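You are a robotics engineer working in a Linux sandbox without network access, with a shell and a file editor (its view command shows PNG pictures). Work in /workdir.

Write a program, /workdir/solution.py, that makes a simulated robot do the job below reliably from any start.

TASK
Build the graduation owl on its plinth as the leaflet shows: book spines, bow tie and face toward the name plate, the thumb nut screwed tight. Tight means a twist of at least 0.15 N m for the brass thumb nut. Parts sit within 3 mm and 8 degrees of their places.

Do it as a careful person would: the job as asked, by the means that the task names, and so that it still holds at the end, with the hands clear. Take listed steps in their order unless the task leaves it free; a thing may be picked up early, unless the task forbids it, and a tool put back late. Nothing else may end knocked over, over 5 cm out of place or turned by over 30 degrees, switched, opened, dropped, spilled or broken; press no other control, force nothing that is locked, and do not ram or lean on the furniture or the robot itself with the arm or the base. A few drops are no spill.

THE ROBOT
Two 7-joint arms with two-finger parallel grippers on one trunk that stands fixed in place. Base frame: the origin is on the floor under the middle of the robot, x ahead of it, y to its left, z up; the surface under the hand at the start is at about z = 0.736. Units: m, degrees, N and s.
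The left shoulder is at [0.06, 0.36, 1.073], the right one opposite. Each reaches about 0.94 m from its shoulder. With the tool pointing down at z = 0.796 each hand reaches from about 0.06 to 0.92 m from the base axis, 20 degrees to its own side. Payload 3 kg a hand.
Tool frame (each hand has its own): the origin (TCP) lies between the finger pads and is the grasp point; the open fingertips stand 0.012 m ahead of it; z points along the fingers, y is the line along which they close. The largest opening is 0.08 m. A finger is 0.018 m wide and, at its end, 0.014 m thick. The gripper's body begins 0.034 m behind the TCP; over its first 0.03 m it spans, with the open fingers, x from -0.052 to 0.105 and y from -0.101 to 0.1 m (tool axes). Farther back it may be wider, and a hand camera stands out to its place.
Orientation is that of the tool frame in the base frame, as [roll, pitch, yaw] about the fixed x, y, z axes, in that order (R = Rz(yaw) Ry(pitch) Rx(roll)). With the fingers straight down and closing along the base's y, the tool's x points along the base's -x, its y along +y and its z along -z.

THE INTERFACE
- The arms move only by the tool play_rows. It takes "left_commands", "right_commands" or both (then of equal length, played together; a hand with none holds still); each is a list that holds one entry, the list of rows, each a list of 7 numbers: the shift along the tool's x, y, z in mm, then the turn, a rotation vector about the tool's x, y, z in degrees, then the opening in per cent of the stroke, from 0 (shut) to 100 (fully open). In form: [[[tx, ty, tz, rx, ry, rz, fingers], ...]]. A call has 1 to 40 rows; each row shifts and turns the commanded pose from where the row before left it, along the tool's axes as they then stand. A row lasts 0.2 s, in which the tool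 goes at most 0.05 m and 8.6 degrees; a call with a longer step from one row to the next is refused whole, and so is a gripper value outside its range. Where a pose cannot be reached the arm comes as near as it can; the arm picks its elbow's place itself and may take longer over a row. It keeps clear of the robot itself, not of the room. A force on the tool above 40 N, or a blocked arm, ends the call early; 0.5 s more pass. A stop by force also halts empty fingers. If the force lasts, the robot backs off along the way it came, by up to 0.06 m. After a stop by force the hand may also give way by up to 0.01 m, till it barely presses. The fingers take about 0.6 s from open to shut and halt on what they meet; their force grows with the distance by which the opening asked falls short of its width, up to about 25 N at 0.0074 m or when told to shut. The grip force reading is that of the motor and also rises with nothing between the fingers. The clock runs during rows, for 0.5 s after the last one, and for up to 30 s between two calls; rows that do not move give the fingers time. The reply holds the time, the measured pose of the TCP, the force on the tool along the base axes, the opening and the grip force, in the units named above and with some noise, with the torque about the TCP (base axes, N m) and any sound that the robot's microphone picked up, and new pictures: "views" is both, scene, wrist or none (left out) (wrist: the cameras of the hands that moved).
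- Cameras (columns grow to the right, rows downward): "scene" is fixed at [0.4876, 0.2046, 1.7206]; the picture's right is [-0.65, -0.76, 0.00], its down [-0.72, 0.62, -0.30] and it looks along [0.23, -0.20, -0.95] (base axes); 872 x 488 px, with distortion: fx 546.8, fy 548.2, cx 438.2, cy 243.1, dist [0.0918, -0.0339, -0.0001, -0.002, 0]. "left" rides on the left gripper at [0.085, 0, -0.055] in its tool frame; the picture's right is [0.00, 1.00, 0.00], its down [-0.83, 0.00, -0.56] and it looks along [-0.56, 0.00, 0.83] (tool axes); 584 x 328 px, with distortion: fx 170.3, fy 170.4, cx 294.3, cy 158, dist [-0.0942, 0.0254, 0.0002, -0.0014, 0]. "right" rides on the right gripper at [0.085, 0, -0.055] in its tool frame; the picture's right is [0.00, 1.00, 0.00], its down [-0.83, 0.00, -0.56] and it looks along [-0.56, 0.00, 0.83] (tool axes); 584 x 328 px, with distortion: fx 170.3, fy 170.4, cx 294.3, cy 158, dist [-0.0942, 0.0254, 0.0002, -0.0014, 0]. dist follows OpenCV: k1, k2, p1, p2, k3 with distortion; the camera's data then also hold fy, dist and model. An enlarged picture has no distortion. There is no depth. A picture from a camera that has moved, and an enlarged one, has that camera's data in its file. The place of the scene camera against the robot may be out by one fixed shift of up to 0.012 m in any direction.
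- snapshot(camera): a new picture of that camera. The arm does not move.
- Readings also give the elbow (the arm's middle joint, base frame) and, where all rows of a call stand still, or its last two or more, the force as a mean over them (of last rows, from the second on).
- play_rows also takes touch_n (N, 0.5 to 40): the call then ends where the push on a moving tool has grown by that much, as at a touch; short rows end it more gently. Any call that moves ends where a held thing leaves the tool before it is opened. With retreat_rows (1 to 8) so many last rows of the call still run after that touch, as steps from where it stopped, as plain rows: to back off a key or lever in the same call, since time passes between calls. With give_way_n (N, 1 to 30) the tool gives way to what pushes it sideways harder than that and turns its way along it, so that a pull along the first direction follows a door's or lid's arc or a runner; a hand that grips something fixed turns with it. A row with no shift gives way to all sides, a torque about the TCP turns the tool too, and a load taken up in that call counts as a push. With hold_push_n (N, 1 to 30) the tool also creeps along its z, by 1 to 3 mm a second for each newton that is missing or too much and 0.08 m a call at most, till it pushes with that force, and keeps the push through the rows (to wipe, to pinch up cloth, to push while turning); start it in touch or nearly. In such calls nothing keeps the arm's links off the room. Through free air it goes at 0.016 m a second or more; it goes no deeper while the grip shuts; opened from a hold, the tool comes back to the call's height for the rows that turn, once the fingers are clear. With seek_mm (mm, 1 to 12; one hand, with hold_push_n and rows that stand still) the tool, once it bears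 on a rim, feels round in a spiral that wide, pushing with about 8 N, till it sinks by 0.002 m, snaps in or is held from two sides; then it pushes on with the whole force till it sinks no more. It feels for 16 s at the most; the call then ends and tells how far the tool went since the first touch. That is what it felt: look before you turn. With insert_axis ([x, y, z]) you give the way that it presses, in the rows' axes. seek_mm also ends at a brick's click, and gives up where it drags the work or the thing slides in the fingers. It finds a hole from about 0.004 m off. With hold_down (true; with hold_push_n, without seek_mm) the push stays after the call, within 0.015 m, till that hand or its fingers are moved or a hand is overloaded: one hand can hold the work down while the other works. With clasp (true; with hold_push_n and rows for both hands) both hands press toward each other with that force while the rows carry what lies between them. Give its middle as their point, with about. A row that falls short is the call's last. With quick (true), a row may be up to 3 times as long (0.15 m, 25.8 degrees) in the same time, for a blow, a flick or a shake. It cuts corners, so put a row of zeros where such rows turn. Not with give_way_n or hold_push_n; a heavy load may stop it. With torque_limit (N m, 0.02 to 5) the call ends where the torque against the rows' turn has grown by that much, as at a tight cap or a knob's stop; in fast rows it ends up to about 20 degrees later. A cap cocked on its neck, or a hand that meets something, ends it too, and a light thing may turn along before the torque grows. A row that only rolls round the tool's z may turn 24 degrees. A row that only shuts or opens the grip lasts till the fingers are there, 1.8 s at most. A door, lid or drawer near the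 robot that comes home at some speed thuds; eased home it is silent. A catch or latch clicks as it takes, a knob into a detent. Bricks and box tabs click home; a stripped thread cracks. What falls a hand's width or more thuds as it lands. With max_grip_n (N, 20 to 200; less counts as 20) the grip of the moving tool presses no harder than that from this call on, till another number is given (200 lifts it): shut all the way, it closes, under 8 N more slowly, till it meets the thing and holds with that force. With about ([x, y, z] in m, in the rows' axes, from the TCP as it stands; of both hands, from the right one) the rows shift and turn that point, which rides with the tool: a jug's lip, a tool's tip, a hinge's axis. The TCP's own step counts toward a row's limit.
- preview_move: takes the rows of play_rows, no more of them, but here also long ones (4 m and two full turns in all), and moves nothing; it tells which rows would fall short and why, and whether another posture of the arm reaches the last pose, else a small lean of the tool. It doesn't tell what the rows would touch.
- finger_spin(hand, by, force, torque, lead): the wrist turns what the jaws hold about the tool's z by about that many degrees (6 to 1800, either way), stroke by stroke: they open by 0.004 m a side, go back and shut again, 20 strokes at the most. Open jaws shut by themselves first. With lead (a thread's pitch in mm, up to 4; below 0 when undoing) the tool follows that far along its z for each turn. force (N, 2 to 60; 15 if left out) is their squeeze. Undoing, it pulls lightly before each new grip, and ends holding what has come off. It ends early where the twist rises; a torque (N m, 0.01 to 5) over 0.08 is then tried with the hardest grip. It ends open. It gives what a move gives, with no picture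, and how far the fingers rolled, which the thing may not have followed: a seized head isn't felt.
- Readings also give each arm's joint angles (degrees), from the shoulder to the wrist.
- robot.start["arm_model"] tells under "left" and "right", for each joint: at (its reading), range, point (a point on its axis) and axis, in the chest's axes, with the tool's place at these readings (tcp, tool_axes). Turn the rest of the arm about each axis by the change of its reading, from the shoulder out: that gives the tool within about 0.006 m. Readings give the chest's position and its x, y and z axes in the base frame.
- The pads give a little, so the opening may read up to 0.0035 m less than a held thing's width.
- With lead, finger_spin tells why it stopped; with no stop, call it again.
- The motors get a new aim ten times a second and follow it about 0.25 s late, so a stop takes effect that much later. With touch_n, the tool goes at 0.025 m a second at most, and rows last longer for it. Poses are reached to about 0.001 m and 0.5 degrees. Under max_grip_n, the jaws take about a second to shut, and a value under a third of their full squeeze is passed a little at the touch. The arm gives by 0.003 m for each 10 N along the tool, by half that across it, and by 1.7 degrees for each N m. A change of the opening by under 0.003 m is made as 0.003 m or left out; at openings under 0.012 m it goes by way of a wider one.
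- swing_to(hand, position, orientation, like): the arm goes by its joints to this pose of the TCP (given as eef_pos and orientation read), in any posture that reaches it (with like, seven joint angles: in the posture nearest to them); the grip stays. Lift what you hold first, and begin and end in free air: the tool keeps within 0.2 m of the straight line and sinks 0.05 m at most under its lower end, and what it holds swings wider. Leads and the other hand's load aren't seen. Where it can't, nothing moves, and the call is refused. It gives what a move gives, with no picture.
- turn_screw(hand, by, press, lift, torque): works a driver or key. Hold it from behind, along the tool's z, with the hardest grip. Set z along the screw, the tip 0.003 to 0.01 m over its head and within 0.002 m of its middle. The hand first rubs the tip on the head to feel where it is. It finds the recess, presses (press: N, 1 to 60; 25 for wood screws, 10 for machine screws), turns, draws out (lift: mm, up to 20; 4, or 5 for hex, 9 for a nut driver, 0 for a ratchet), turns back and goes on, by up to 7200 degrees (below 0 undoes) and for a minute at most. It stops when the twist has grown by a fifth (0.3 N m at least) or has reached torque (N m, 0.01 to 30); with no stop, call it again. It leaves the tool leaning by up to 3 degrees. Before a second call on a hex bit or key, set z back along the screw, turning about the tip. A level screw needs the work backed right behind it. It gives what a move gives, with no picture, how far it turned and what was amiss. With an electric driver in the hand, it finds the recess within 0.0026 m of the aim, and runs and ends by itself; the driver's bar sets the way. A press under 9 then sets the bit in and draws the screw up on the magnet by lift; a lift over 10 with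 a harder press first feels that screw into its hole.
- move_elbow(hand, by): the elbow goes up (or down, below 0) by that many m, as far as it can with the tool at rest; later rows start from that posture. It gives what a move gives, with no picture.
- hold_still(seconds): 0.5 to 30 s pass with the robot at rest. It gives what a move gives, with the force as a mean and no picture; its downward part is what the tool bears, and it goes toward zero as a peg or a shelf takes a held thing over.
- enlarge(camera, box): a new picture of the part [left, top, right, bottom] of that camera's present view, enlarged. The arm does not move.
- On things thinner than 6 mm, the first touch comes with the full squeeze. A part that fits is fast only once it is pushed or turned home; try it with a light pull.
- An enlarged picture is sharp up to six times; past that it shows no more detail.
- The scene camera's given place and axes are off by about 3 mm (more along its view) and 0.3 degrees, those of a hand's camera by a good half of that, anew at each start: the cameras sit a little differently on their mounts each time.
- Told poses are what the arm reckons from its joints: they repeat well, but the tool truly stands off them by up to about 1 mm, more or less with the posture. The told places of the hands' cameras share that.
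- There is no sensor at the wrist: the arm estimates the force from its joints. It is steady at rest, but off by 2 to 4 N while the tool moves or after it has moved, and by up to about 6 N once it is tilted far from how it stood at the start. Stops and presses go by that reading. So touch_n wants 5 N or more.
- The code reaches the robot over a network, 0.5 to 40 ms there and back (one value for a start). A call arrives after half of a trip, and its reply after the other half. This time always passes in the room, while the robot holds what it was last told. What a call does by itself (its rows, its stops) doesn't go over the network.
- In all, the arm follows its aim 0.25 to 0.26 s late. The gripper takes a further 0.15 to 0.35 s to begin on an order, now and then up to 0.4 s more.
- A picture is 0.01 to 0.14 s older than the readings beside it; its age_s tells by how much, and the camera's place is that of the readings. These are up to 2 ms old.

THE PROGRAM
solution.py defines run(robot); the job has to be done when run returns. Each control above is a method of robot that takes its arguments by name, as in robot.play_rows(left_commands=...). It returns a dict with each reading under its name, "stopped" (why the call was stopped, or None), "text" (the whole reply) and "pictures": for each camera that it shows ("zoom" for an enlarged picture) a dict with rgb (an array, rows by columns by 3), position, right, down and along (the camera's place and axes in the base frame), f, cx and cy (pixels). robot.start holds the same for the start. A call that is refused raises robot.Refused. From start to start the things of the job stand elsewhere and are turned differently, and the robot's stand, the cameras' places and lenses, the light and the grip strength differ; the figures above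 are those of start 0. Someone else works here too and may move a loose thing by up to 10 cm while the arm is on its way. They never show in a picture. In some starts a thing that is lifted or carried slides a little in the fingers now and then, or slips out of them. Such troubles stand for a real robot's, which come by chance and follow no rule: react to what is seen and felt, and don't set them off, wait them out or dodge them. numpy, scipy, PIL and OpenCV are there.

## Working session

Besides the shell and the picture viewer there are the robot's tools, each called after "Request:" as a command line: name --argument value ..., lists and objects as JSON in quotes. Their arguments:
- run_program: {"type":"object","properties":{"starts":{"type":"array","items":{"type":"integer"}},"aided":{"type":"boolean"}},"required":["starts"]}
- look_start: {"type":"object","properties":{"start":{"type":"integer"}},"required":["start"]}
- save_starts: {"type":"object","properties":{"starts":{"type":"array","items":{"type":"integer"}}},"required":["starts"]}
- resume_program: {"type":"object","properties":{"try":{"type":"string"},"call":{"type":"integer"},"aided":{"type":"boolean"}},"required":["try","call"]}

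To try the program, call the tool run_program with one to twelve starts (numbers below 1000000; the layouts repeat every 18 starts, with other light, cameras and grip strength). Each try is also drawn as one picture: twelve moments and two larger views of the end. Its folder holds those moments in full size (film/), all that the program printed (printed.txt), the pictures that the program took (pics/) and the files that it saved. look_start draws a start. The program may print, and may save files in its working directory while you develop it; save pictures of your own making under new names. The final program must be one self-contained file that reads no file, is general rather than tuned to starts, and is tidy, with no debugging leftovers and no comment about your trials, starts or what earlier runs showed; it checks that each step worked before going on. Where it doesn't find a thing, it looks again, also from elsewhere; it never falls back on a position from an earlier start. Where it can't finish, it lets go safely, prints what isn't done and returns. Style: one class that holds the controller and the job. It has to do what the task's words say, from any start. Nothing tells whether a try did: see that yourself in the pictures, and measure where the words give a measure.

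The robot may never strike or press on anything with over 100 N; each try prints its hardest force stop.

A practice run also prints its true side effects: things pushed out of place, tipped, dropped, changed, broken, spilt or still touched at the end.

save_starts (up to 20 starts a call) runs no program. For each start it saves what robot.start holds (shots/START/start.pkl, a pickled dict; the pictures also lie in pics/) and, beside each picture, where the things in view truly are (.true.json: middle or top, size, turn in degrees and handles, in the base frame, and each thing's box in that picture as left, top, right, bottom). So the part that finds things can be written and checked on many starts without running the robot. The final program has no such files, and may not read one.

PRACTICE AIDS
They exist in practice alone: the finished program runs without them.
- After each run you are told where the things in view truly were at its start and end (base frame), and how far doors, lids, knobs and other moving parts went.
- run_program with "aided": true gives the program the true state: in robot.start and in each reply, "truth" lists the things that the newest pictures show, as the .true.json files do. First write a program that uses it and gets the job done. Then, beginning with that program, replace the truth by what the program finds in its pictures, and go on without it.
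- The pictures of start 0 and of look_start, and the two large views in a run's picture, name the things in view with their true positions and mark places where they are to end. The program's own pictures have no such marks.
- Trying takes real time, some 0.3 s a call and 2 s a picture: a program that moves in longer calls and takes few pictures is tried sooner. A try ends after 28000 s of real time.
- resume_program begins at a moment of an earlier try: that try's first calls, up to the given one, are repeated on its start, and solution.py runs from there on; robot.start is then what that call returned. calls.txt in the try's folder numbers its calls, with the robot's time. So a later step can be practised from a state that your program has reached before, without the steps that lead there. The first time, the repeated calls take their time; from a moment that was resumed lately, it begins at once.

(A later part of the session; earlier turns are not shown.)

```bash
cd /workdir && sed -n 380,760p src/f_job.py
```

```text
        arm = self.arms[hand]
        things = [(fingers_shape(round(self.opening(hand))), tool), *self.things(*but, self.held and self.held.name)]
        if self.held:
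            things.append((SHAPES[self.held.name], tool @ self.held.pose))
        eye, pixels = (tool @ arm.mount)[:3, 3], self.pixels(hand, tool, points)
        outside = ((pixels < 10) | (pixels > np.array(arm.picture["rgb"].shape[1::-1]) - 10)).any(1)
        return (outside | (cast(things, eye, points - eye)[0] < 0.99)).mean()

    def look_at(self, name, bearing, dip=45):
        """A close view of a thing, as nearly as can be from a bearing in its own axes or the opposite one."""
        form, pose = SHAPES[name], self.known[name]
        points, middle = placed(pose, form.corners), placed(pose, form.middle[None])[0]
        wanted, options = (level(pose) @ turn(Z, bearing))[:3, 1], []
        for hand, arm in self.arms.items():
            back = shift(*-placed(arm.mount, np.array([(0, -0.2, 1)]) * (0.12 + 1.3 * form.radius))[0])
            tools = np.array([shift(*middle) @ turn(Z, yaw) @ DOWN @ turn(Y, dip - 67) @ back for yaw in range(0, 360, 15)])
            tools = tools[np.isfinite(self.effort(hand, tools))]
            for tool, height in zip(tools, self.headroom(hand, tools, 20 * MM)):
                rise = height - tool[2, 3]
                tool = shift(z=rise) @ tool
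                options.append((self.effort(hand, tool) + 4 * abs(tool[:3, 1] @ wanted) + 30 * rise
                                + 10 * self.hidden(hand, tool, points, name, *self.built)
                                + 3 * gap(tool, arm.aim)[0] + gap(tool, arm.aim)[1] / 100, hand, tool))
        cost, hand, tool = min(options, key=lambda option: option[0], default=(np.inf, None, None))
        if not np.isfinite(cost):
            return []
        self.travel(hand, tool)
        return [self.close_up(hand, name, PALETTE)]

    def examine(self, name):
        """Measures a thing from two sides, and forgets it if it is not there."""
        views = self.look_at(name, 30) + self.look_at(name, -30)
        if not views:
            return
        (form, others), pose = self.single_out(name), self.known[name]
        guesses = [pose @ turn(Z, yaw) for yaw in (-20, 0, 20)]
        if name in SEATS and "book" not in name:
            guesses += turned_about(name, placed(pose, form.solids[0].corners).mean(0)[:2], self.table.z, RESTS[name])
        quality, pose = locate(name, guesses, views, others, 6 * MM, form)
        if quality < FOUND:
            self.forget(name)
        else:
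            self.note_resting(name, pose)

    def miss(self, name):
        self.suspects.add(name)
        raise RuntimeError(f"the {name} is not where it was")

    def measure(self, name, views, slack=(4, 4, 1, 0.5, 0.5, 10), turns=(0,)):
        """Measures a thing near its known place."""
        form, others = SHAPES[name], self.things(name)
        starts = [self.known[name] @ turn(Z, yaw) for yaw in turns]
        quality, pose = max((grade(form, start, views, others, slack) for start in starts), key=lambda pair: pair[0])
        if quality < SURE:
            start = sweep(form, starts, views, 10 * MM, others)[0][1]
            quality, pose = max((quality, pose), grade(form, start, views, others, slack), key=lambda pair: pair[0])
        if quality < FOUND:
            self.miss(name)
        self.note(name, pose)

    def check_surroundings(self, hand, point):
        """Makes sure that the loose things round a point have not been moved."""
        view = self.overview(hand, sharp=False)
        for name in set(self.known) - {"leaflet", *self.built, *self.suspects}:
            (form, others), pose = self.single_out(name), self.known[name]
            score, area = colour_score(form, pose, view, box(1, 1, 0)[::2] * 2 * MM, others)
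            if norm(pose[:3, 3] - point) < 0.22 and area > form.radius ** 2 / 3 and score.max() < -0.3 * area:
                if grade(form, pose, [self.close_up(hand, name)], others, (3, 3, 1, 1, 1, 5))[0] < FOUND / 2:
                    self.miss(name)

    def screened(self, hand, tool, name, pose):
        """The share of a thing at a pose that other things hide from a hand's camera."""
        eye, skin = (tool @ self.arms[hand].mount)[:3, 3], SHAPES[name].skin
        return (cast(self.single_out(name)[1], eye, placed(pose, skin[::len(skin) // 150]) - eye)[0] < 0.95).mean()

    def check_grasp(self):
        """Measures the thing in the hand. Tells whether it has stayed put since the last look."""
        held = self.held
        form, tool, others = SHAPES[held.name], self.tool(held.hand), self.things(held.name)
        if self.screened(held.hand, tool, held.name, tool @ held.pose) > 0.4:
            return True
        views = [self.close_up(held.hand, held.name)]

        def attempt(start, slack):
            quality, pose = grade(form, tool @ start, views, others, slack, 3 * MM, tool)
            way, angle = gap(inv(tool) @ pose, held.prior)
            return quality - 0.015 * (max(0, angle - 3) + max(0, way / MM - 3)), inv(tool) @ pose

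        quality, pose = attempt(held.prior, (1, 1, 1, 1.5, 3, 2))
        if quality < held.quality - 0.15 or not near(pose, held.prior, 1.5 * MM, 3):
            sinks = [shift(*-tool[2, :3] * depth * MM) for depth in (0, 4, 8)]
            starts = [pose] + [sink @ turn(Y, angle) @ held.prior for sink in sinks for angle in (-24, -12, 0, 12, 24)]
            loose, slid = max((attempt(start, (4, 1, 4, 4, 12, 4)) for start in starts), key=lambda pair: pair[0])
            if loose > max(quality, FOUND - 0.1) + 0.1:
                quality, pose, held.prior = loose, slid, slid
        held.quality = quality
        if quality < FAINT:
            raise RuntimeError(f"the {held.name} has turned in the hand")
        tip, degrees = (at(TAB, 0, 30), 6) if "wing" in held.name else (np.eye(4), 2.5)
        steady, held.pose = near(pose @ tip, held.pose @ tip, 1.2 * MM, degrees), pose
        self.note(held.name, tool @ pose)
        return steady

    def sight(self, over, name, marks):
        """Measures a thing from two places beside a pose of the loaded hand, with the same turn of
        the hand, and then takes the hand there. Each of the marks is a set of points to zoom in on."""
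        hand, views, rays = self.held.hand, [], []
        tool, spot = over @ inv(self.held.pose), placed(self.known[name], marks[0])
        tools = np.array([shift(*move * MM) @ tool for move in lathe([(35, 15), (60, 15), (85, 25), (60, 50)], 12)])
        tools[:, 2, 3] = self.headroom(hand, tools)
        eyes = (tools @ self.arms[hand].mount)[:, :3, 3] - spot.mean(0)
        costs = (self.effort(hand, tools) + 20 * norm(eyes, axis=1) + 20 * self.exposure(tools[:, :3, 3])
                 + [15 * self.hidden(hand, option, spot, name) for option in tools])
        for _ in range(2):
            best = np.argmin(costs + sum(12 * np.maximum(0.7 - norm(unit(eyes) - ray, axis=1), 0) for ray in rays))
            rays.append(unit(eyes[best]))
            self.travel(hand, tools[best])
            for mark in marks:
                views.append(self.zoom(hand, placed(self.known[name], mark)))
                views[-1].screens.append((SHAPES[self.held.name], self.known[self.held.name]))
        self.measure(name, views, (3, 3, 2, 0.2, 0.2, 4))
        self.check_grasp()
        return views

    # ------------------------------------------------------------ planning

    def elbow_room(self, hand, tool, width, cloud):
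        """What it costs to have the hand at a pose among other things, and how wide it may open there."""
        for cost, extra, margin in ((0, 14, 7), (2, 11, 4), (5, 8, 1.5)):
            if rise_needed(self.arm_at(hand, tool, width + extra), cloud, self.table.z - margin * MM, margin * MM) <= 0:
                return cost, width + extra
        return np.inf, width + extra

    def fall(self, hand, tool, width, cloud):
        """How far above a pose the hand has to stop and let go, to keep clear."""
        return max(0, rise_needed([(PALM, tool)], cloud, self.table.z, 3 * MM), *(
            rise_needed(self.arm_at(hand, tool, opening), cloud, self.table.z, MM) for opening in (width, width + 12)))

    def contortion(self, hand, tool):
        """What it costs an arm to come down to a tool pose from its first posture; 0 if no joint nears its end."""
        model, over, best = self.arms[hand].model, at(z=100) @ tool, np.inf
        for way in swings(self.chest @ kinematics(model, np.array(model["at"]))[0], over):
            miss, spare, _ = rehearse(model, model["at"], inv(self.chest) @ [*way[::2], blend(over, tool, 0.5), tool])
            best = min(best, max(0, miss[-3:].max() / MM - 2) + max(0, 4 - spare[-3:, 3:].min()))
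            if not best:
                break
        return best

    def free_spots(self, name, count):
        """Well spread, handy places on the bare table with room for a thing."""
        own = widen(relief([(SHAPES[name], self.known[name])]), 8 * MM) > 0
        taken = relief(self.single_out(name)[1]) > 0
        room = ndimage.distance_transform_edt((self.table.bare | own & (not self.held)) & ~taken) * CELL
        merit = np.minimum(room, 0.09) - 0.25 * abs(GRID[..., 0] - 0.66) - 0.08 * abs(GRID[..., 1])
        needed, out = min(norm(np.ptp(SHAPES[name].corners, axis=0)[:2]) / 2, 0.05) + 12 * MM, self.exposure(GRID)
        merit = np.where((room > needed) & (out < 0.14), merit - 0.3 * out - np.maximum(out - 0.06, 0), -np.inf)
        spots = []
        while len(spots) < count and np.isfinite(merit.max()):
            spots.append(GRID[np.unravel_index(merit.argmax(), merit.shape)])
            merit[norm(GRID - spots[-1], axis=-1) < 0.08] = -np.inf
        return spots

    def stops(self, name):
        """Places where a part may be put down to be gripped anew, and what each costs."""
        wing, upright = "wing" in name, max(RESTS[name][name == "tassel":], key=lambda rest: rest[2, 2])
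        rests = list(zip(RESTS[name][1:], (3, 2))) if wing else [(upright, 0)]  # a wing: tab up or down
        places = [(self.known["stand"] @ at(0, -30, 58) @ hook, 1) for hook in HOOKS if wing and "stand" in self.known]
        places += [(place, price + 40 * self.exposure(spot)) for spot in self.free_spots(name, 5)
                   for rest, price in rests for place in turned_about(name, spot, self.table.z, [rest])[::2]]
        return [place for place, _ in places], [price for _, price in places]

    def rate(self, grips, places):
        """For each place of a thing, each hand and each grip: the arm's effort there and on its way up."""
        places, poses = np.reshape(places, (-1, 4, 4)), np.array([grip.pose for grip in grips])
        lowest = np.transpose([(placed(grip.pose, hand_shape(min(80, round(grip.width + 8))).corners)
                                @ places[:, 2, :3].T).min(0) + places[:, 2, 3] for grip in grips])
        place, grip = np.nonzero(lowest > self.table.z)
        tools, costs = places[place] @ poses[grip], np.full((len(places), 2, len(grips)), np.inf)
        lifted = tools.copy()
        lifted[:, 2, 3] = self.table.z + (POST + 40) * MM
        for side, hand in enumerate(HANDS):
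            costs[place, side, grip] = np.maximum(self.effort(hand, tools), self.effort(hand, lifted))
        return costs.reshape(len(places), 2 * len(grips))

    def plan(self, name, goals, grips=None):
        """The cheapest way to bring a thing to one of some poses: its cost and its first move.
        What hinders a grip at a place is worked out only once it lies on the cheapest route."""
        held, cloud = self.held, self.cloud(name)
        grips = list(grips or GRIPS[name]) + ([Record(pose=inv(held.pose), width=held.width, cost=0)] if held else [])
        options = [(hand, grip) for hand in HANDS for grip in grips]
        gripping = np.array([grip.cost + 3 * self.tried[hand, id(grip)] for hand, grip in options], float)
        places, checked = [self.known[name], *goals], set()
        costs = self.rate(grips, places) + UNCHECKED
        if held:
            costs[0] = [0 if hand == held.hand and grip is grips[-1] else np.inf for hand, grip in options]
            gripping[len(grips) - 1::len(grips)] = np.inf
            checked.add((0, costs[0].argmin()))
        ends, direct = 1 + len(goals), True
        while True:
            cost, route = cheapest_route(costs[0] + (0 if held else gripping), costs[ends:], costs[1:ends], gripping)
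            if direct and cost > REGRIP + 3 * UNCHECKED:
                stops, prices = self.stops(name)
                costs = np.vstack([costs, self.rate(grips, stops) + np.reshape(prices, (-1, 1)) / 2 + UNCHECKED])
                places, direct = places + stops, False
                continue
            if not np.isfinite(cost):
                return Record(cost=cost)
            visits = [0] + [ends + stop for _, stop in route[:-1]] + [1 + route[-1][1]]
            fresh = {(place, option) for k, (option, _) in enumerate(route) for place in visits[k:k + 2]} - checked
            if not fresh:
                hand, grip = options[route[0][0]]
                return Record(cost=cost, hand=hand, grip=grip, goal=places[visits[1]], last=len(route) == 1)
            for place, option in fresh:
                hand, grip = options[option]
                fits = held and grip is grips[-1] or slips_over(self.single_out(name)[0], places[place], grip)
                final = place < ends and places[place] is not places[0]
                costs[place, option] += (self.hindrance(name, places[place], hand, grip, cloud, final) - UNCHECKED
                                         if fits else np.inf)
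            checked |= fresh

    def hindrance(self, name, place, hand, grip, cloud, final):
        """What the things around and the ends of the joints add to the cost of a grip on a thing at a place."""
        tool = place @ grip.pose
        if final and name == "nut" and tool[2, 2] > -0.997:
            return np.inf
        if final and "wing" in name and not self.held:  # it turns a little as it is gripped: keep well off the post
            cloud = np.vstack([cloud, placed(self.known["plinth"], lathe([(10, 176), (8, POST + 6)]) * MM)])
        if final:
            fall = self.fall(hand, tool, grip.width, cloud) / MM
            cost = fall / FALLS.get(name, 3) if fall < LONGEST_FALLS.get(name, 70) - (0 if self.held else 2) else np.inf
        else:
            cost = self.elbow_room(hand, tool, grip.width, cloud)[0]
        if cost < 50:
            cost += 20 * max(0, self.screened(hand, at(z=20) @ tool, name, at(z=20) @ place) - 0.1 - 0.3 * final * ("wing" not in name))
            cost += self.contortion(hand, tool) if self.effort(hand, tool) > 0.7 else 0
        return cost

    # ------------------------------------------------------------ handling

    def approach(self, name, hand, grip):
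        """Looks at a thing and puts the open fingers round it, unless it is too far from where it was taken to be."""
        planned, views = self.known[name], []
        self.arms[hand].jaws = min(80, self.elbow_room(hand, planned @ grip.pose, grip.width, self.cloud(name))[1])
        self.travel(hand, at(z=100) @ planned @ grip.pose)
        self.check_surroundings(hand, planned[:3, 3])
        slack = (4, 4, 2, 4, 4, 10) if "wing" in name or planned[2, 2] < 0.999 else (4, 4, 2, 0.5, 0.5, 10)
        views.append(self.close_up(hand, name))
        self.measure(name, views, slack, (-10, 0, 10))
        if not near(self.known[name], planned, 7 * MM, 15):
            return False
        self.travel(hand, at(z=45) @ self.known[name] @ grip.pose)
        views.append(self.close_up(hand, name))
        self.measure(name, views, slack, (-6, 0, 6))
        if grade(SHAPES[name], self.known[name], views[1:], self.things(name), (1, 1, 1, 1, 1, 2))[0] < FAINT:
            self.miss(name)
        self.note_resting(name, self.known[name])
        self.tried[hand, id(grip)] += 1
        if np.isinf(self.elbow_room(hand, at(z=1) @ self.known[name] @ grip.pose, grip.width, self.cloud(name))[0]):
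            return False
        self.reach(hand, [at(z=height) @ self.known[name] @ grip.pose for height in (30, 0)], touch_n=TOUCH)
        return True

    def pick(self, name, hand, grip):
        """Grips a thing and lifts it."""
        if not self.approach(name, hand, grip):
            return
        pose = self.known[name]
        self.squeeze(hand)
        self.handled.add(name)
        width, prior = self.opening(hand) + 1, inv(self.tool(hand)) @ pose
        if 3.5 < width < grip.width + 5:
            self.held = Record(name=name, hand=hand, width=width, prior=prior, pose=prior, quality=SURE)
        if not self.held or width < grip.width - 5:
            raise RuntimeError(f"the fingers did not close on the {name} as they should")
        self.table.bare |= widen(relief([(SHAPES[name], pose)], self.table.z + 5 * MM), 5 * MM) > 0
        self.reach(hand, [at(z=20) @ pose @ grip.pose], pace=8)
        self.check_grasp()

    def lower(self, goal, height, touch=TOUCH):
        """Brings the held thing gently to a height in millimetres over a pose, or till it touches.
        Gives the height that it got to."""
        self.follow(self.held.hand, [at(z=height) @ goal @ inv(self.held.pose)], touch_n=touch)
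        return (self.known[self.held.name][2, 3] - goal[2, 3]) / MM

    def hover(self, goal, height):
        """Holds the thing in the hand exactly over a pose."""
        self.travel(self.held.hand, at(z=height + 6) @ goal @ inv(self.held.pose))
        for _ in range(4):
            steady = self.check_grasp()
            self.reach(self.held.hand, [at(z=height) @ goal @ inv(self.held.pose)], pace=5)
            if steady:
                return

    def release(self, extra=11):
        """Opens the fingers by some millimetres and lifts the hand off the thing."""
        held, self.held = self.held, None
        self.set_jaws(held.hand, held.width + extra)
        self.reach(held.hand, [at(z=45) @ self.tool(held.hand)], pace=15)

    def put_down(self, goal):
        """Sets the held thing on the table, or a wing in the stand."""
        name = self.held.name
        if placed(goal, SHAPES[name].corners)[:, 2].min() > self.table.z + 8 * MM:
            return self.insert("stand", inv(self.known["stand"]) @ goal, HOOK_MARKS, 14, 8)
        self.hover(goal, 8)
        if self.lower(goal, 0) > 4:
            raise RuntimeError(f"something is in the way of the {name}")
        self.release()
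        self.note(name, goal)

    def insert(self, base, seat, marks, entry, depth):
        """Lowers the held part to its seat on another thing. It meets that thing at a height entry
        over the seat, and has found its way in once it is lower by depth; both in millimetres.
        The part stays in the hand if that, on a close look, has no room to set it down."""
        held = self.held
        for _ in range(3):
            self.sight(at(z=entry + 5) @ self.known[base] @ seat, base, marks)
            goal = self.known[base] @ seat
            self.hover(goal, entry + 4)
            stop = self.fall(held.hand, goal @ inv(held.pose), held.width, self.cloud(held.name)) / MM
            if stop >= LONGEST_FALLS.get(held.name, 70):
                return
            inside = max(entry - depth, stop)
            if self.lower(goal, inside) < inside + 2 and self.check_grasp():
                if self.lower(goal, stop) > stop + 10:  # it binds till it has turned a little in the fingers
                    self.lower(goal, stop, 2 * TOUCH)
                self.release()
                self.known[held.name] = goal
                return
            self.reach(held.hand, [at(z=entry + 12) @ goal @ inv(held.pose)], pace=10)
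        raise RuntimeError(f"the {held.name} does not go onto the {base}")

    def screw_on(self, seat):
        """Sets the held nut on the end of the thread and screws it down."""
        self.sight(at(z=14) @ self.known["plinth"] @ seat, "plinth", POST_MARKS)
        goal = self.known["plinth"] @ seat
        self.hover(goal, 12)
        self.lower(goal, 6, 5)
        hand, self.held, self.known["nut"] = self.held.hand, None, goal
        self.tighten(hand)

    def tighten(self, hand):
        """Screws the nut between the fingers down, with the tassel in its place. It is tight once it has twice
        running borne the twist asked for without following: it forces the jaws apart or takes the owl along."""
        for tolerance in (3.5, 4, 5, 6.5):
            self.spin_down(hand)
            self.view_tassel(hand)
            if near(self.built["tassel"], OWL["tassel"], 5 * MM, tolerance):
                break
            self.straddle(hand, KNOB)
            self.spin(hand, by=-150, lead=-PITCH)
            self.straighten_tassel(hand)
            self.straddle(hand, KNOB)
        else:
            raise RuntimeError("the tassel does not stay in its place")
        signs, depth, seat = 0, PRESSES[0], self.built["tassel"]
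        for _ in range(16):
            twist, spread = self.nip_up(hand, depth)
            signs = (signs + 1) * ((self.follow_owl(hand) > 8 or spread > 0.7) and twist > TWIST)
            depth, self.tight = PRESSES[1] if signs else depth, signs == 2
            dragged = rotvec(inv(self.built["tassel"]) @ seat)[2]
            if dragged > 3:
                self.rub_back(hand, min(1.4 * dragged, 10))
            if self.tight:
                return self.reach(hand, [at(z=35) @ self.tool(hand)], pace=15)
        raise RuntimeError("the nut does not get tight")

    def spin(self, hand, **how):
        self.reading = self.robot.finger_spin(hand=hand, force=15, **how)
        self.arms[hand].aim, self.arms[hand].jaws = self.tool(hand), 36

    def spin_down(self, hand):
        """Spins the nut till its twist rises twice running or the owl turns along."""
        arm, stops = self.arms[hand], 0
        for _ in range(20):
            self.spin(hand, by=40 if stops else 450, torque=SNUG, lead=PITCH)
            stops = (stops + 1) * ("twist" in self.reading["text"])
            if self.follow_owl(hand) > 30 or stops == 2:
                return
            over = (self.known["tassel"] @ KNOB - arm.aim)[:3, 3]
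            self.follow(hand, [shift(*over) @ level(arm.aim @ DOWN) @ DOWN])
```

```bash
cd /workdir && sed -n 760,1099p src/f_job.py
```

```text
            self.follow(hand, [shift(*over) @ level(arm.aim @ DOWN) @ DOWN])
        raise RuntimeError("the nut does not come down the thread")

    def press_board(self, hand, stroke, depth):
        """Presses the owl to the table with the open fingertips on both sides of the tassel's cord, ready for a
        clockwise stroke. They lean, so that their ridges cannot catch under the nut. Gives the rows for one
        millimetre down and for one degree of the stroke."""
        middle = self.known["tassel"] @ at(z=14)
        strokes = [[middle @ turn(Z, yaw + side * stroke / 2) @ DOWN @ turn(Y, lean) for side in (1, -1)]
                   for yaw in (0, 180) for lean in (20, -20)]
        start = min(strokes, key=lambda ends: sum(min(self.effort(hand, end), 9) + self.best_way(hand, end)[0]
                                                  for end in ends))[0]
        sink, screw = np.kron(np.eye(2), -start[2, :3])
        self.travel(hand, at(z=25) @ start)
        self.reach(hand, [at(z=6) @ start], touch_n=TOUCH)
        self.follow(hand, [start], pace=4)
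        self.play(hand, [depth / 2 * sink] * 2)
        return sink, screw

    def nip_up(self, hand, depth):
        """Turns the nut on by one flat. Gives the twist felt and the millimetres by which it forced the jaws apart."""
        arm, torques, openings = self.arms[hand], [], []
        sink, screw = self.press_board(hand, FLAT, depth)
        arm.jaws = 0
        self.play(hand, [STILL] * 3)
        for _ in range(5):
            self.play(hand, [FLAT / 10 * screw] * 2)
            torques.append(self.reading[hand + "_wrist_torque"][2])
            openings.append(self.opening(hand))
        arm.jaws = 36
        self.play(hand, [STILL] * 4)
        twist = max(torques) - self.reading[hand + "_wrist_torque"][2]
        self.play(hand, [-(depth + 8) * sink])
        arm.aim = self.tool(hand)
        return twist, max(openings - np.minimum.accumulate(openings))

    def rub_back(self, hand, degrees):
        """Turns the mortarboard back, which the fingertips drag along within its play on the post."""
        arm = self.arms[hand]
        arm.jaws = 44
        sink, screw = self.press_board(hand, -degrees, PRESSES[2])
        self.play(hand, [-degrees / 4 * screw] * 4 + [STILL] * 2 + [-(PRESSES[2] + 8) * sink])
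        arm.aim, arm.jaws = self.tool(hand), 36
        self.follow_owl(hand)

    def straddle(self, hand, place):
        """Brings the open fingers down on both sides of a place on the tassel."""
        tools = [self.known["tassel"] @ place @ turn(Z, yaw) @ DOWN for yaw in (0, 180)]
        tool = min(tools, key=lambda tool: min(self.effort(hand, tool), 9) + self.best_way(hand, tool)[0])
        self.travel(hand, at(z=30) @ tool)
        self.reach(hand, [tool], touch_n=TOUCH)

    def view_tassel(self, hand):
        self.straddle(hand, at(25, 0, 55))
        self.follow_owl(hand)

    def straighten_tassel(self, hand):
        """Leads the tassel back to its place, with its knot loosely between the fingers."""
        self.view_tassel(hand)
        self.straddle(hand, at(3, 0, 4) @ KNOT)
        for opening in (23, 19, 15.5, 12):
            self.set_jaws(hand, opening)
        start, goal = self.known["tassel"], self.places("tassel")[0]
        self.reach(hand, [blend(start, goal, share / 4) @ inv(start) @ self.arms[hand].aim for share in range(5)], pace=2)
        self.set_jaws(hand, 36)
        self.note("tassel", goal)

    def follow_owl(self, hand):
        """Measures the owl and its tassel anew under a hand at the nut. Gives the degrees that the owl has turned."""
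        before, tassel, nut = self.known["plinth"], self.known["tassel"], [(SHAPES["nut"], self.known["nut"])]
        views = [self.overview(hand, sharp=False), self.zoom(hand, placed(tassel, lathe([(50, 0)]) * MM))]
        swing = max(range(-180, 180, 4), key=lambda yaw: agreement(SHAPES["tassel"], tassel @ turn(Z, yaw), views, nut,
                                                                   50)[0] / MM ** 2 - abs(yaw) / 3)
        guesses = [before @ turn(Z, swing + yaw) for yaw in range(-88, 90, 4)]
        guess = max(guesses, key=lambda pose: agreement(self.owl, pose, views, nut, 50)[0])
        self.note("plinth", fit(self.owl, guess, views, (4, 4, 0.1, 0.1, 0.1, 5), nut, 6 * MM)[0])
        self.note("plinth", level(fit(SHAPES["plinth"], self.known["plinth"], views, (0.3, 0.3, 0.1, 0.1, 0.1, 5),
                                      self.things("plinth"), 6 * MM)[0]))
        self.known["nut"] = self.known["plinth"] @ OWL["nut"]
        tassel = shift(*(self.known["tassel"] - tassel)[:3, 3]) @ level(tassel) @ turn(Z, swing)
        quality, seen = grade(SHAPES["tassel"], tassel, views, self.things("tassel"), (2, 2, 1, 0.1, 0.1, 4))
        if quality > FOUND:
            x, y, _ = (inv(tassel) @ seen @ KNOT)[:3, 3]
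            self.note("tassel", tassel @ turn(Z, np.degrees(np.arctan2(y, x))))
        return gap(before, self.known["plinth"])[1]

    def mount(self, goal):
        """Puts the held part in its place on the owl and checks it there, unless the hand has no room."""
        name, hand, seat = self.held.name, self.held.hand, inv(self.known["plinth"]) @ goal
        if "wing" in name:
            self.insert("body", inv(OWL["body"]) @ seat, SLOT_MARKS, 14, 8)
        elif name == "nut":
            self.screw_on(seat)
        else:
            self.insert("plinth", seat, POST_MARKS, POST - seat[2, 3] / MM, 27)
        if self.held:
            return
        self.measure(name, [self.close_up(hand, name)], (1, 1, 3, 3, 3, 5))
        if not self.accept(name):
            raise RuntimeError(f"the {name} does not sit in its place")

    def accept(self, name):
        """Counts a part as mounted if it was last seen in its place."""
        middle = shift(*SHAPES[name].middle * ("wing" in name))
        place = inv(self.known["plinth"]) @ self.known[name] @ middle
        for seat in self.seats[name]:
            if near(place, seat @ middle, 3.5 * MM, PLAY.get(name, 7)) and (self.tight or name != "nut"):
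                self.built[name] = seat
                self.note("plinth", self.known["plinth"])
                self.owl = owl_shape(self.built)
                return True
        return False

    def set_aside(self):
        """Lays the held thing on a free spot, turned so that it comes to lie well."""
        held, cloud = self.held, self.cloud(self.held.name)
        spots = [shift(*spot, self.table.z) @ turn(Z, yaw) for spot in self.free_spots(held.name, 8)
                 for yaw in range(0, 360, 30)]
        tools, costs = landings(held.name, held.pose)
        tools = np.reshape(spots, (-1, 1, 4, 4)) @ tools
        costs = costs + self.effort(held.hand, tools) + np.linspace(0, 3, len(spots))[:, None]
        for tool in tools[np.isfinite(costs)][np.argsort(costs[np.isfinite(costs)])]:
            if self.elbow_room(held.hand, tool, held.width + 9, cloud)[0] < 3 and not self.contortion(held.hand, tool):
                self.travel(held.hand, at(z=30) @ tool)
                self.lower(tool @ held.pose, 0, 6)
                self.release(20)
                return self.forget(held.name)
        raise RuntimeError(f"there is no room to lay the {held.name} down")

    def recover(self):
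        """Gets the hands clear and empty after a failed step."""
        for hand in HANDS:
            if not self.held and self.arms[hand].jaws < self.opening(hand) - 1:
                self.set_jaws(hand, self.opening(hand) + 10)
            if self.tool(hand)[2, 3] < HIGH - 0.06:
                self.follow(hand, [at(z=50) @ self.tool(hand)], pace=15)
        if self.held:
            self.set_aside()

    # ------------------------------------------------------------ the steps

    def bring(self, name, goals, limit=np.inf):
        """Gets a thing into a hand that can take it to one of the poses that goals() gives, by way of other
        places if it has to be gripped anew. Gives that pose, or None where the way costs more than a limit."""
        for _ in range(14):
            if name not in self.known:
                self.survey(name)
            if name not in self.known:
                raise RuntimeError(f"the {name} is not to be seen")
            move = self.plan(name, goals())
            if self.held and np.isinf(move.cost):
                self.set_aside()
            elif not self.held and move.cost >= limit:
                return None
            elif not self.held:
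                self.pick(name, move.hand, move.grip)
            elif move.last:
                return move.goal
            else:
                self.put_down(move.goal)
                limit -= REGRIP
        raise RuntimeError(f"the {name} could not be gripped well")

    def places(self, name):
        return [self.known["plinth"] @ seat for seat in self.seats[name]]

    def add(self, name):
        """Mounts a part; where that is awkward, other things are moved first."""
        if name in self.known:
            if name == "nut" and near(self.known[name], self.places(name)[0], 12 * MM, 180):
                move = self.plan(name, [self.known[name]], seating_grips(name))
                if np.isfinite(move.cost) and self.approach(name, move.hand, move.grip):
                    self.tighten(move.hand)
            if self.accept(name):
                return
        limit = AWKWARD
        for _ in range(8):
            goal = self.bring(name, lambda: self.places(name), limit)
            up = self.known[name][2]
            if goal is not None:
                self.mount(goal)
            elif np.isinf(limit) or max(up[2], up[0] * ("wing" in name)) < 0.85:
                self.fish_out(name)
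            elif not (self.clear_way(self.loose(name), name, self.places(name)) or self.bring_in_reach(name, "nut")):
                limit = np.inf
            if name in self.built:
                return
        raise RuntimeError(f"no grip takes the {name} to its place")

    def shift_to(self, name, goals):
        """Puts a thing at one of some poses on the table, if it can."""
        goal = self.bring(name, lambda: goals) if goals else None
        if goal is not None:
            self.put_down(goal)
        return goal is not None

    def loose(self, but):
        return [name for name in SEATS if name in self.known and name not in (but, *self.built)]

    def plan_without(self, others, name, goals, grips=None):
        """The plan for a part if some other things were not there."""
        known = dict(self.known)
        for other in others:
            self.forget(other)
        move = self.plan(name, goals, grips)
        self.known = known
        return move

    def arm_in(self, name, move):
        """The arm at the beginning and at the end of a move."""
        return [piece for pose in (self.known[name], move.goal)
                for piece in self.arm_at(move.hand, pose @ move.grip.pose, move.grip.width + 14)]

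    def clear_way(self, others, name, goals, grips=None):
        """Moves the one of some things that hinders a good grip on a part most. Tells whether it did."""
        move = self.plan_without(others, name, goals, grips)
        if move.cost >= (np.inf if grips else AWKWARD):
            return False
        arm = self.arm_in(name, move)
        others = [other for other in others if meets(arm, other, self.known[other], 7 * MM)]
        return any(self.shift_to(other, [place for place in self.stops(other)[0] if not meets(arm, other, place)])
                   for other in sorted(others, key=lambda other: self.plan_without([other], name, goals, grips).cost))

    def fish_out(self, name):
        """Picks up anyhow a part that has tipped over or is hemmed in, and lays it down better.
        Where no grip is free, a neighbour is moved away first."""
        goals, grips = [self.known[name]], list(makeshift_grips(name, self.known[name], self.table.z))
        move = self.plan(name, goals, grips)
        if np.isfinite(move.cost):
            self.pick(name, move.hand, move.grip)
        elif not self.clear_way(self.loose(name) + ["plinth"] * ("tassel" not in self.built), name, goals, grips):
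            raise RuntimeError(f"no grip is free on the {name}")
        if self.held:
            self.set_aside()

    def outlook(self, place, names, limit=np.inf):
        """What it would cost, up to a limit, to mount some parts in turn with the plinth at a place."""
        known, built, total = dict(self.known), dict(self.built), 0
        for name in names:
            if total < limit:
                self.note("plinth", place)
                cost = self.plan(name, self.places(name)).cost
                if cost > AWKWARD:  # it helps if only loose parts are in the way, or if it can at least be fetched
                    cost = min(cost, AWKWARD + self.plan_without(self.loose(name), name, self.places(name)).cost,
                               2 * AWKWARD + self.plan(name, [self.known[name]]).cost)
                total += min(cost, 3 * AWKWARD)
                self.built[name] = self.seats[name][0]
        self.known, self.built = known, built
        return total

    def haulage(self, place, cloud):
        """What it costs to carry the plinth to a place: the farther and higher, and the more cramped there, the more."""
        here, form = self.known["plinth"], SHAPES["plinth"]
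        rise = rise_needed([(form, blend(here, place, share)) for share in np.linspace(0, 1, 7)], cloud, self.table.z, 12 * MM)
        way, angle = gap(here, place)
        return (REGRIP + 200 * rise + 30 * way + angle / 60 + 60 * self.exposure(place[:3, 3])
                + 4 * (rise_needed([(form, place)], cloud, 0, 30 * MM) > 0))

    def bring_in_reach(self, *names):
        """Turns or moves the plinth by its post if that makes some parts much easier to mount. Tells whether it did."""
        if "tassel" in self.built:
            return False
        here, cloud = self.known["plinth"], self.cloud("plinth")
        names = [name for name in names if name in self.known and name not in self.built]
        spots = [here[:2, 3] - (back, 0) for back in (0, 0.02, 0.04)] + self.free_spots("plinth", 8)
        places = np.array([here] + [place for spot in spots for place in turned_about("plinth", spot, self.table.z, [np.eye(4)])
                                    if rise_needed([(SHAPES["plinth"], place)], cloud, 0, 8 * MM) <= 0])
        moving = np.array([0] + [self.haulage(place, cloud) for place in places[1:]])
        hopes, doubts, costs = moving.copy(), np.zeros(len(places)), np.full(len(places), np.inf)
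        for name in names:
            fetch = self.plan_without(["plinth", *self.loose(name)], name, [self.known[name]])
            arm = self.arm_in(name, fetch) if np.isfinite(fetch.cost) else []
            doubts += [15 * meets(arm, "plinth", place) for place in places]
            grips = seating_grips(name)
            ends = self.rate(grips, places @ self.seats[name][0]) + [grip.cost for grip in grips] * 2
            hopes += np.minimum((ends + np.minimum(self.rate(grips, self.known[name]), 8)).min(1), 100)
        best = 0
        for _ in range(11):
            cost = moving[best] + self.plan("plinth", [places[best]]).cost if best else 0
            costs[best] = cost + self.outlook(places[best], names, costs.min() - cost)
            doubts += min(costs[best] - hopes[best], 100) * (0.2 * near(places, places[best], 0.09, 360)
                                                             + 0.8 * near(places, places[best], 0.05, 40))
            untried = np.flatnonzero(np.isinf(costs) & (hopes + 6 < costs.min()))
            if not len(untried):
                break
            best = untried[np.argmin((hopes + doubts)[untried])]
        return bool(costs.argmin()) and self.shift_to("plinth", [places[costs.argmin()]])

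    def pair_wings(self, *wings):
        """Settles which wing goes to which side, and first."""
        if not all(wing in self.known for wing in wings):
            raise RuntimeError("a wing is not to be seen")
        costs = np.minimum([[self.plan(wing, [self.known["plinth"] @ seat]).cost for seat in SEATS[wing]]
                            for wing in wings], 100)
        sides = (0, 1) if np.trace(costs) <= np.trace(costs[::-1]) else (1, 0)
        order = np.argsort(costs[(0, 1), sides])
        self.known.update(zip(wings, [self.known[wings[k]] for k in order]))
        self.seats.update(zip(wings, [[SEATS["wing"][sides[k]]] for k in order]))

    def persist(self, step, *names):
        """Tries a step on some parts several times, with a new look at everything in between."""
        self.suspects.clear()
        self.tried.clear()
        self.setbacks.clear()
        for attempt in range(12):
            try:
                if attempt:
                    self.recover()
                    self.survey(*names)
                return step(*names)
            except Exception as trouble:
                print(f"Trouble: {trouble}.")
                self.setbacks += [self.heading] * bool(self.heading)
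        raise RuntimeError("a step failed too often")

    def withdraw(self):
        """Lays down what is still in a hand and takes both hands away."""
        with suppress(Exception):
            self.recover()
        for hand in HANDS:
            with suppress(Exception):
                self.park(hand)

    def build(self):
        parts = list(SEATS)
        with suppress(Exception):
            self.persist(self.survey, *parts)
            for number, name in enumerate(parts):
                if name == "wing":
                    self.persist(self.pair_wings, "wing", "second wing")
                if name in LOOK_AHEAD:
                    self.persist(self.bring_in_reach, *parts[number:number + LOOK_AHEAD[name]])
                self.persist(self.add, name)
        self.withdraw()
        missing = [name for name in parts if name not in self.built]
        print(f"Not done: {', '.join(missing)}." if missing else "The owl is built and its nut is tight.")


def run(robot):
    OwlBuilder(robot).build()
```

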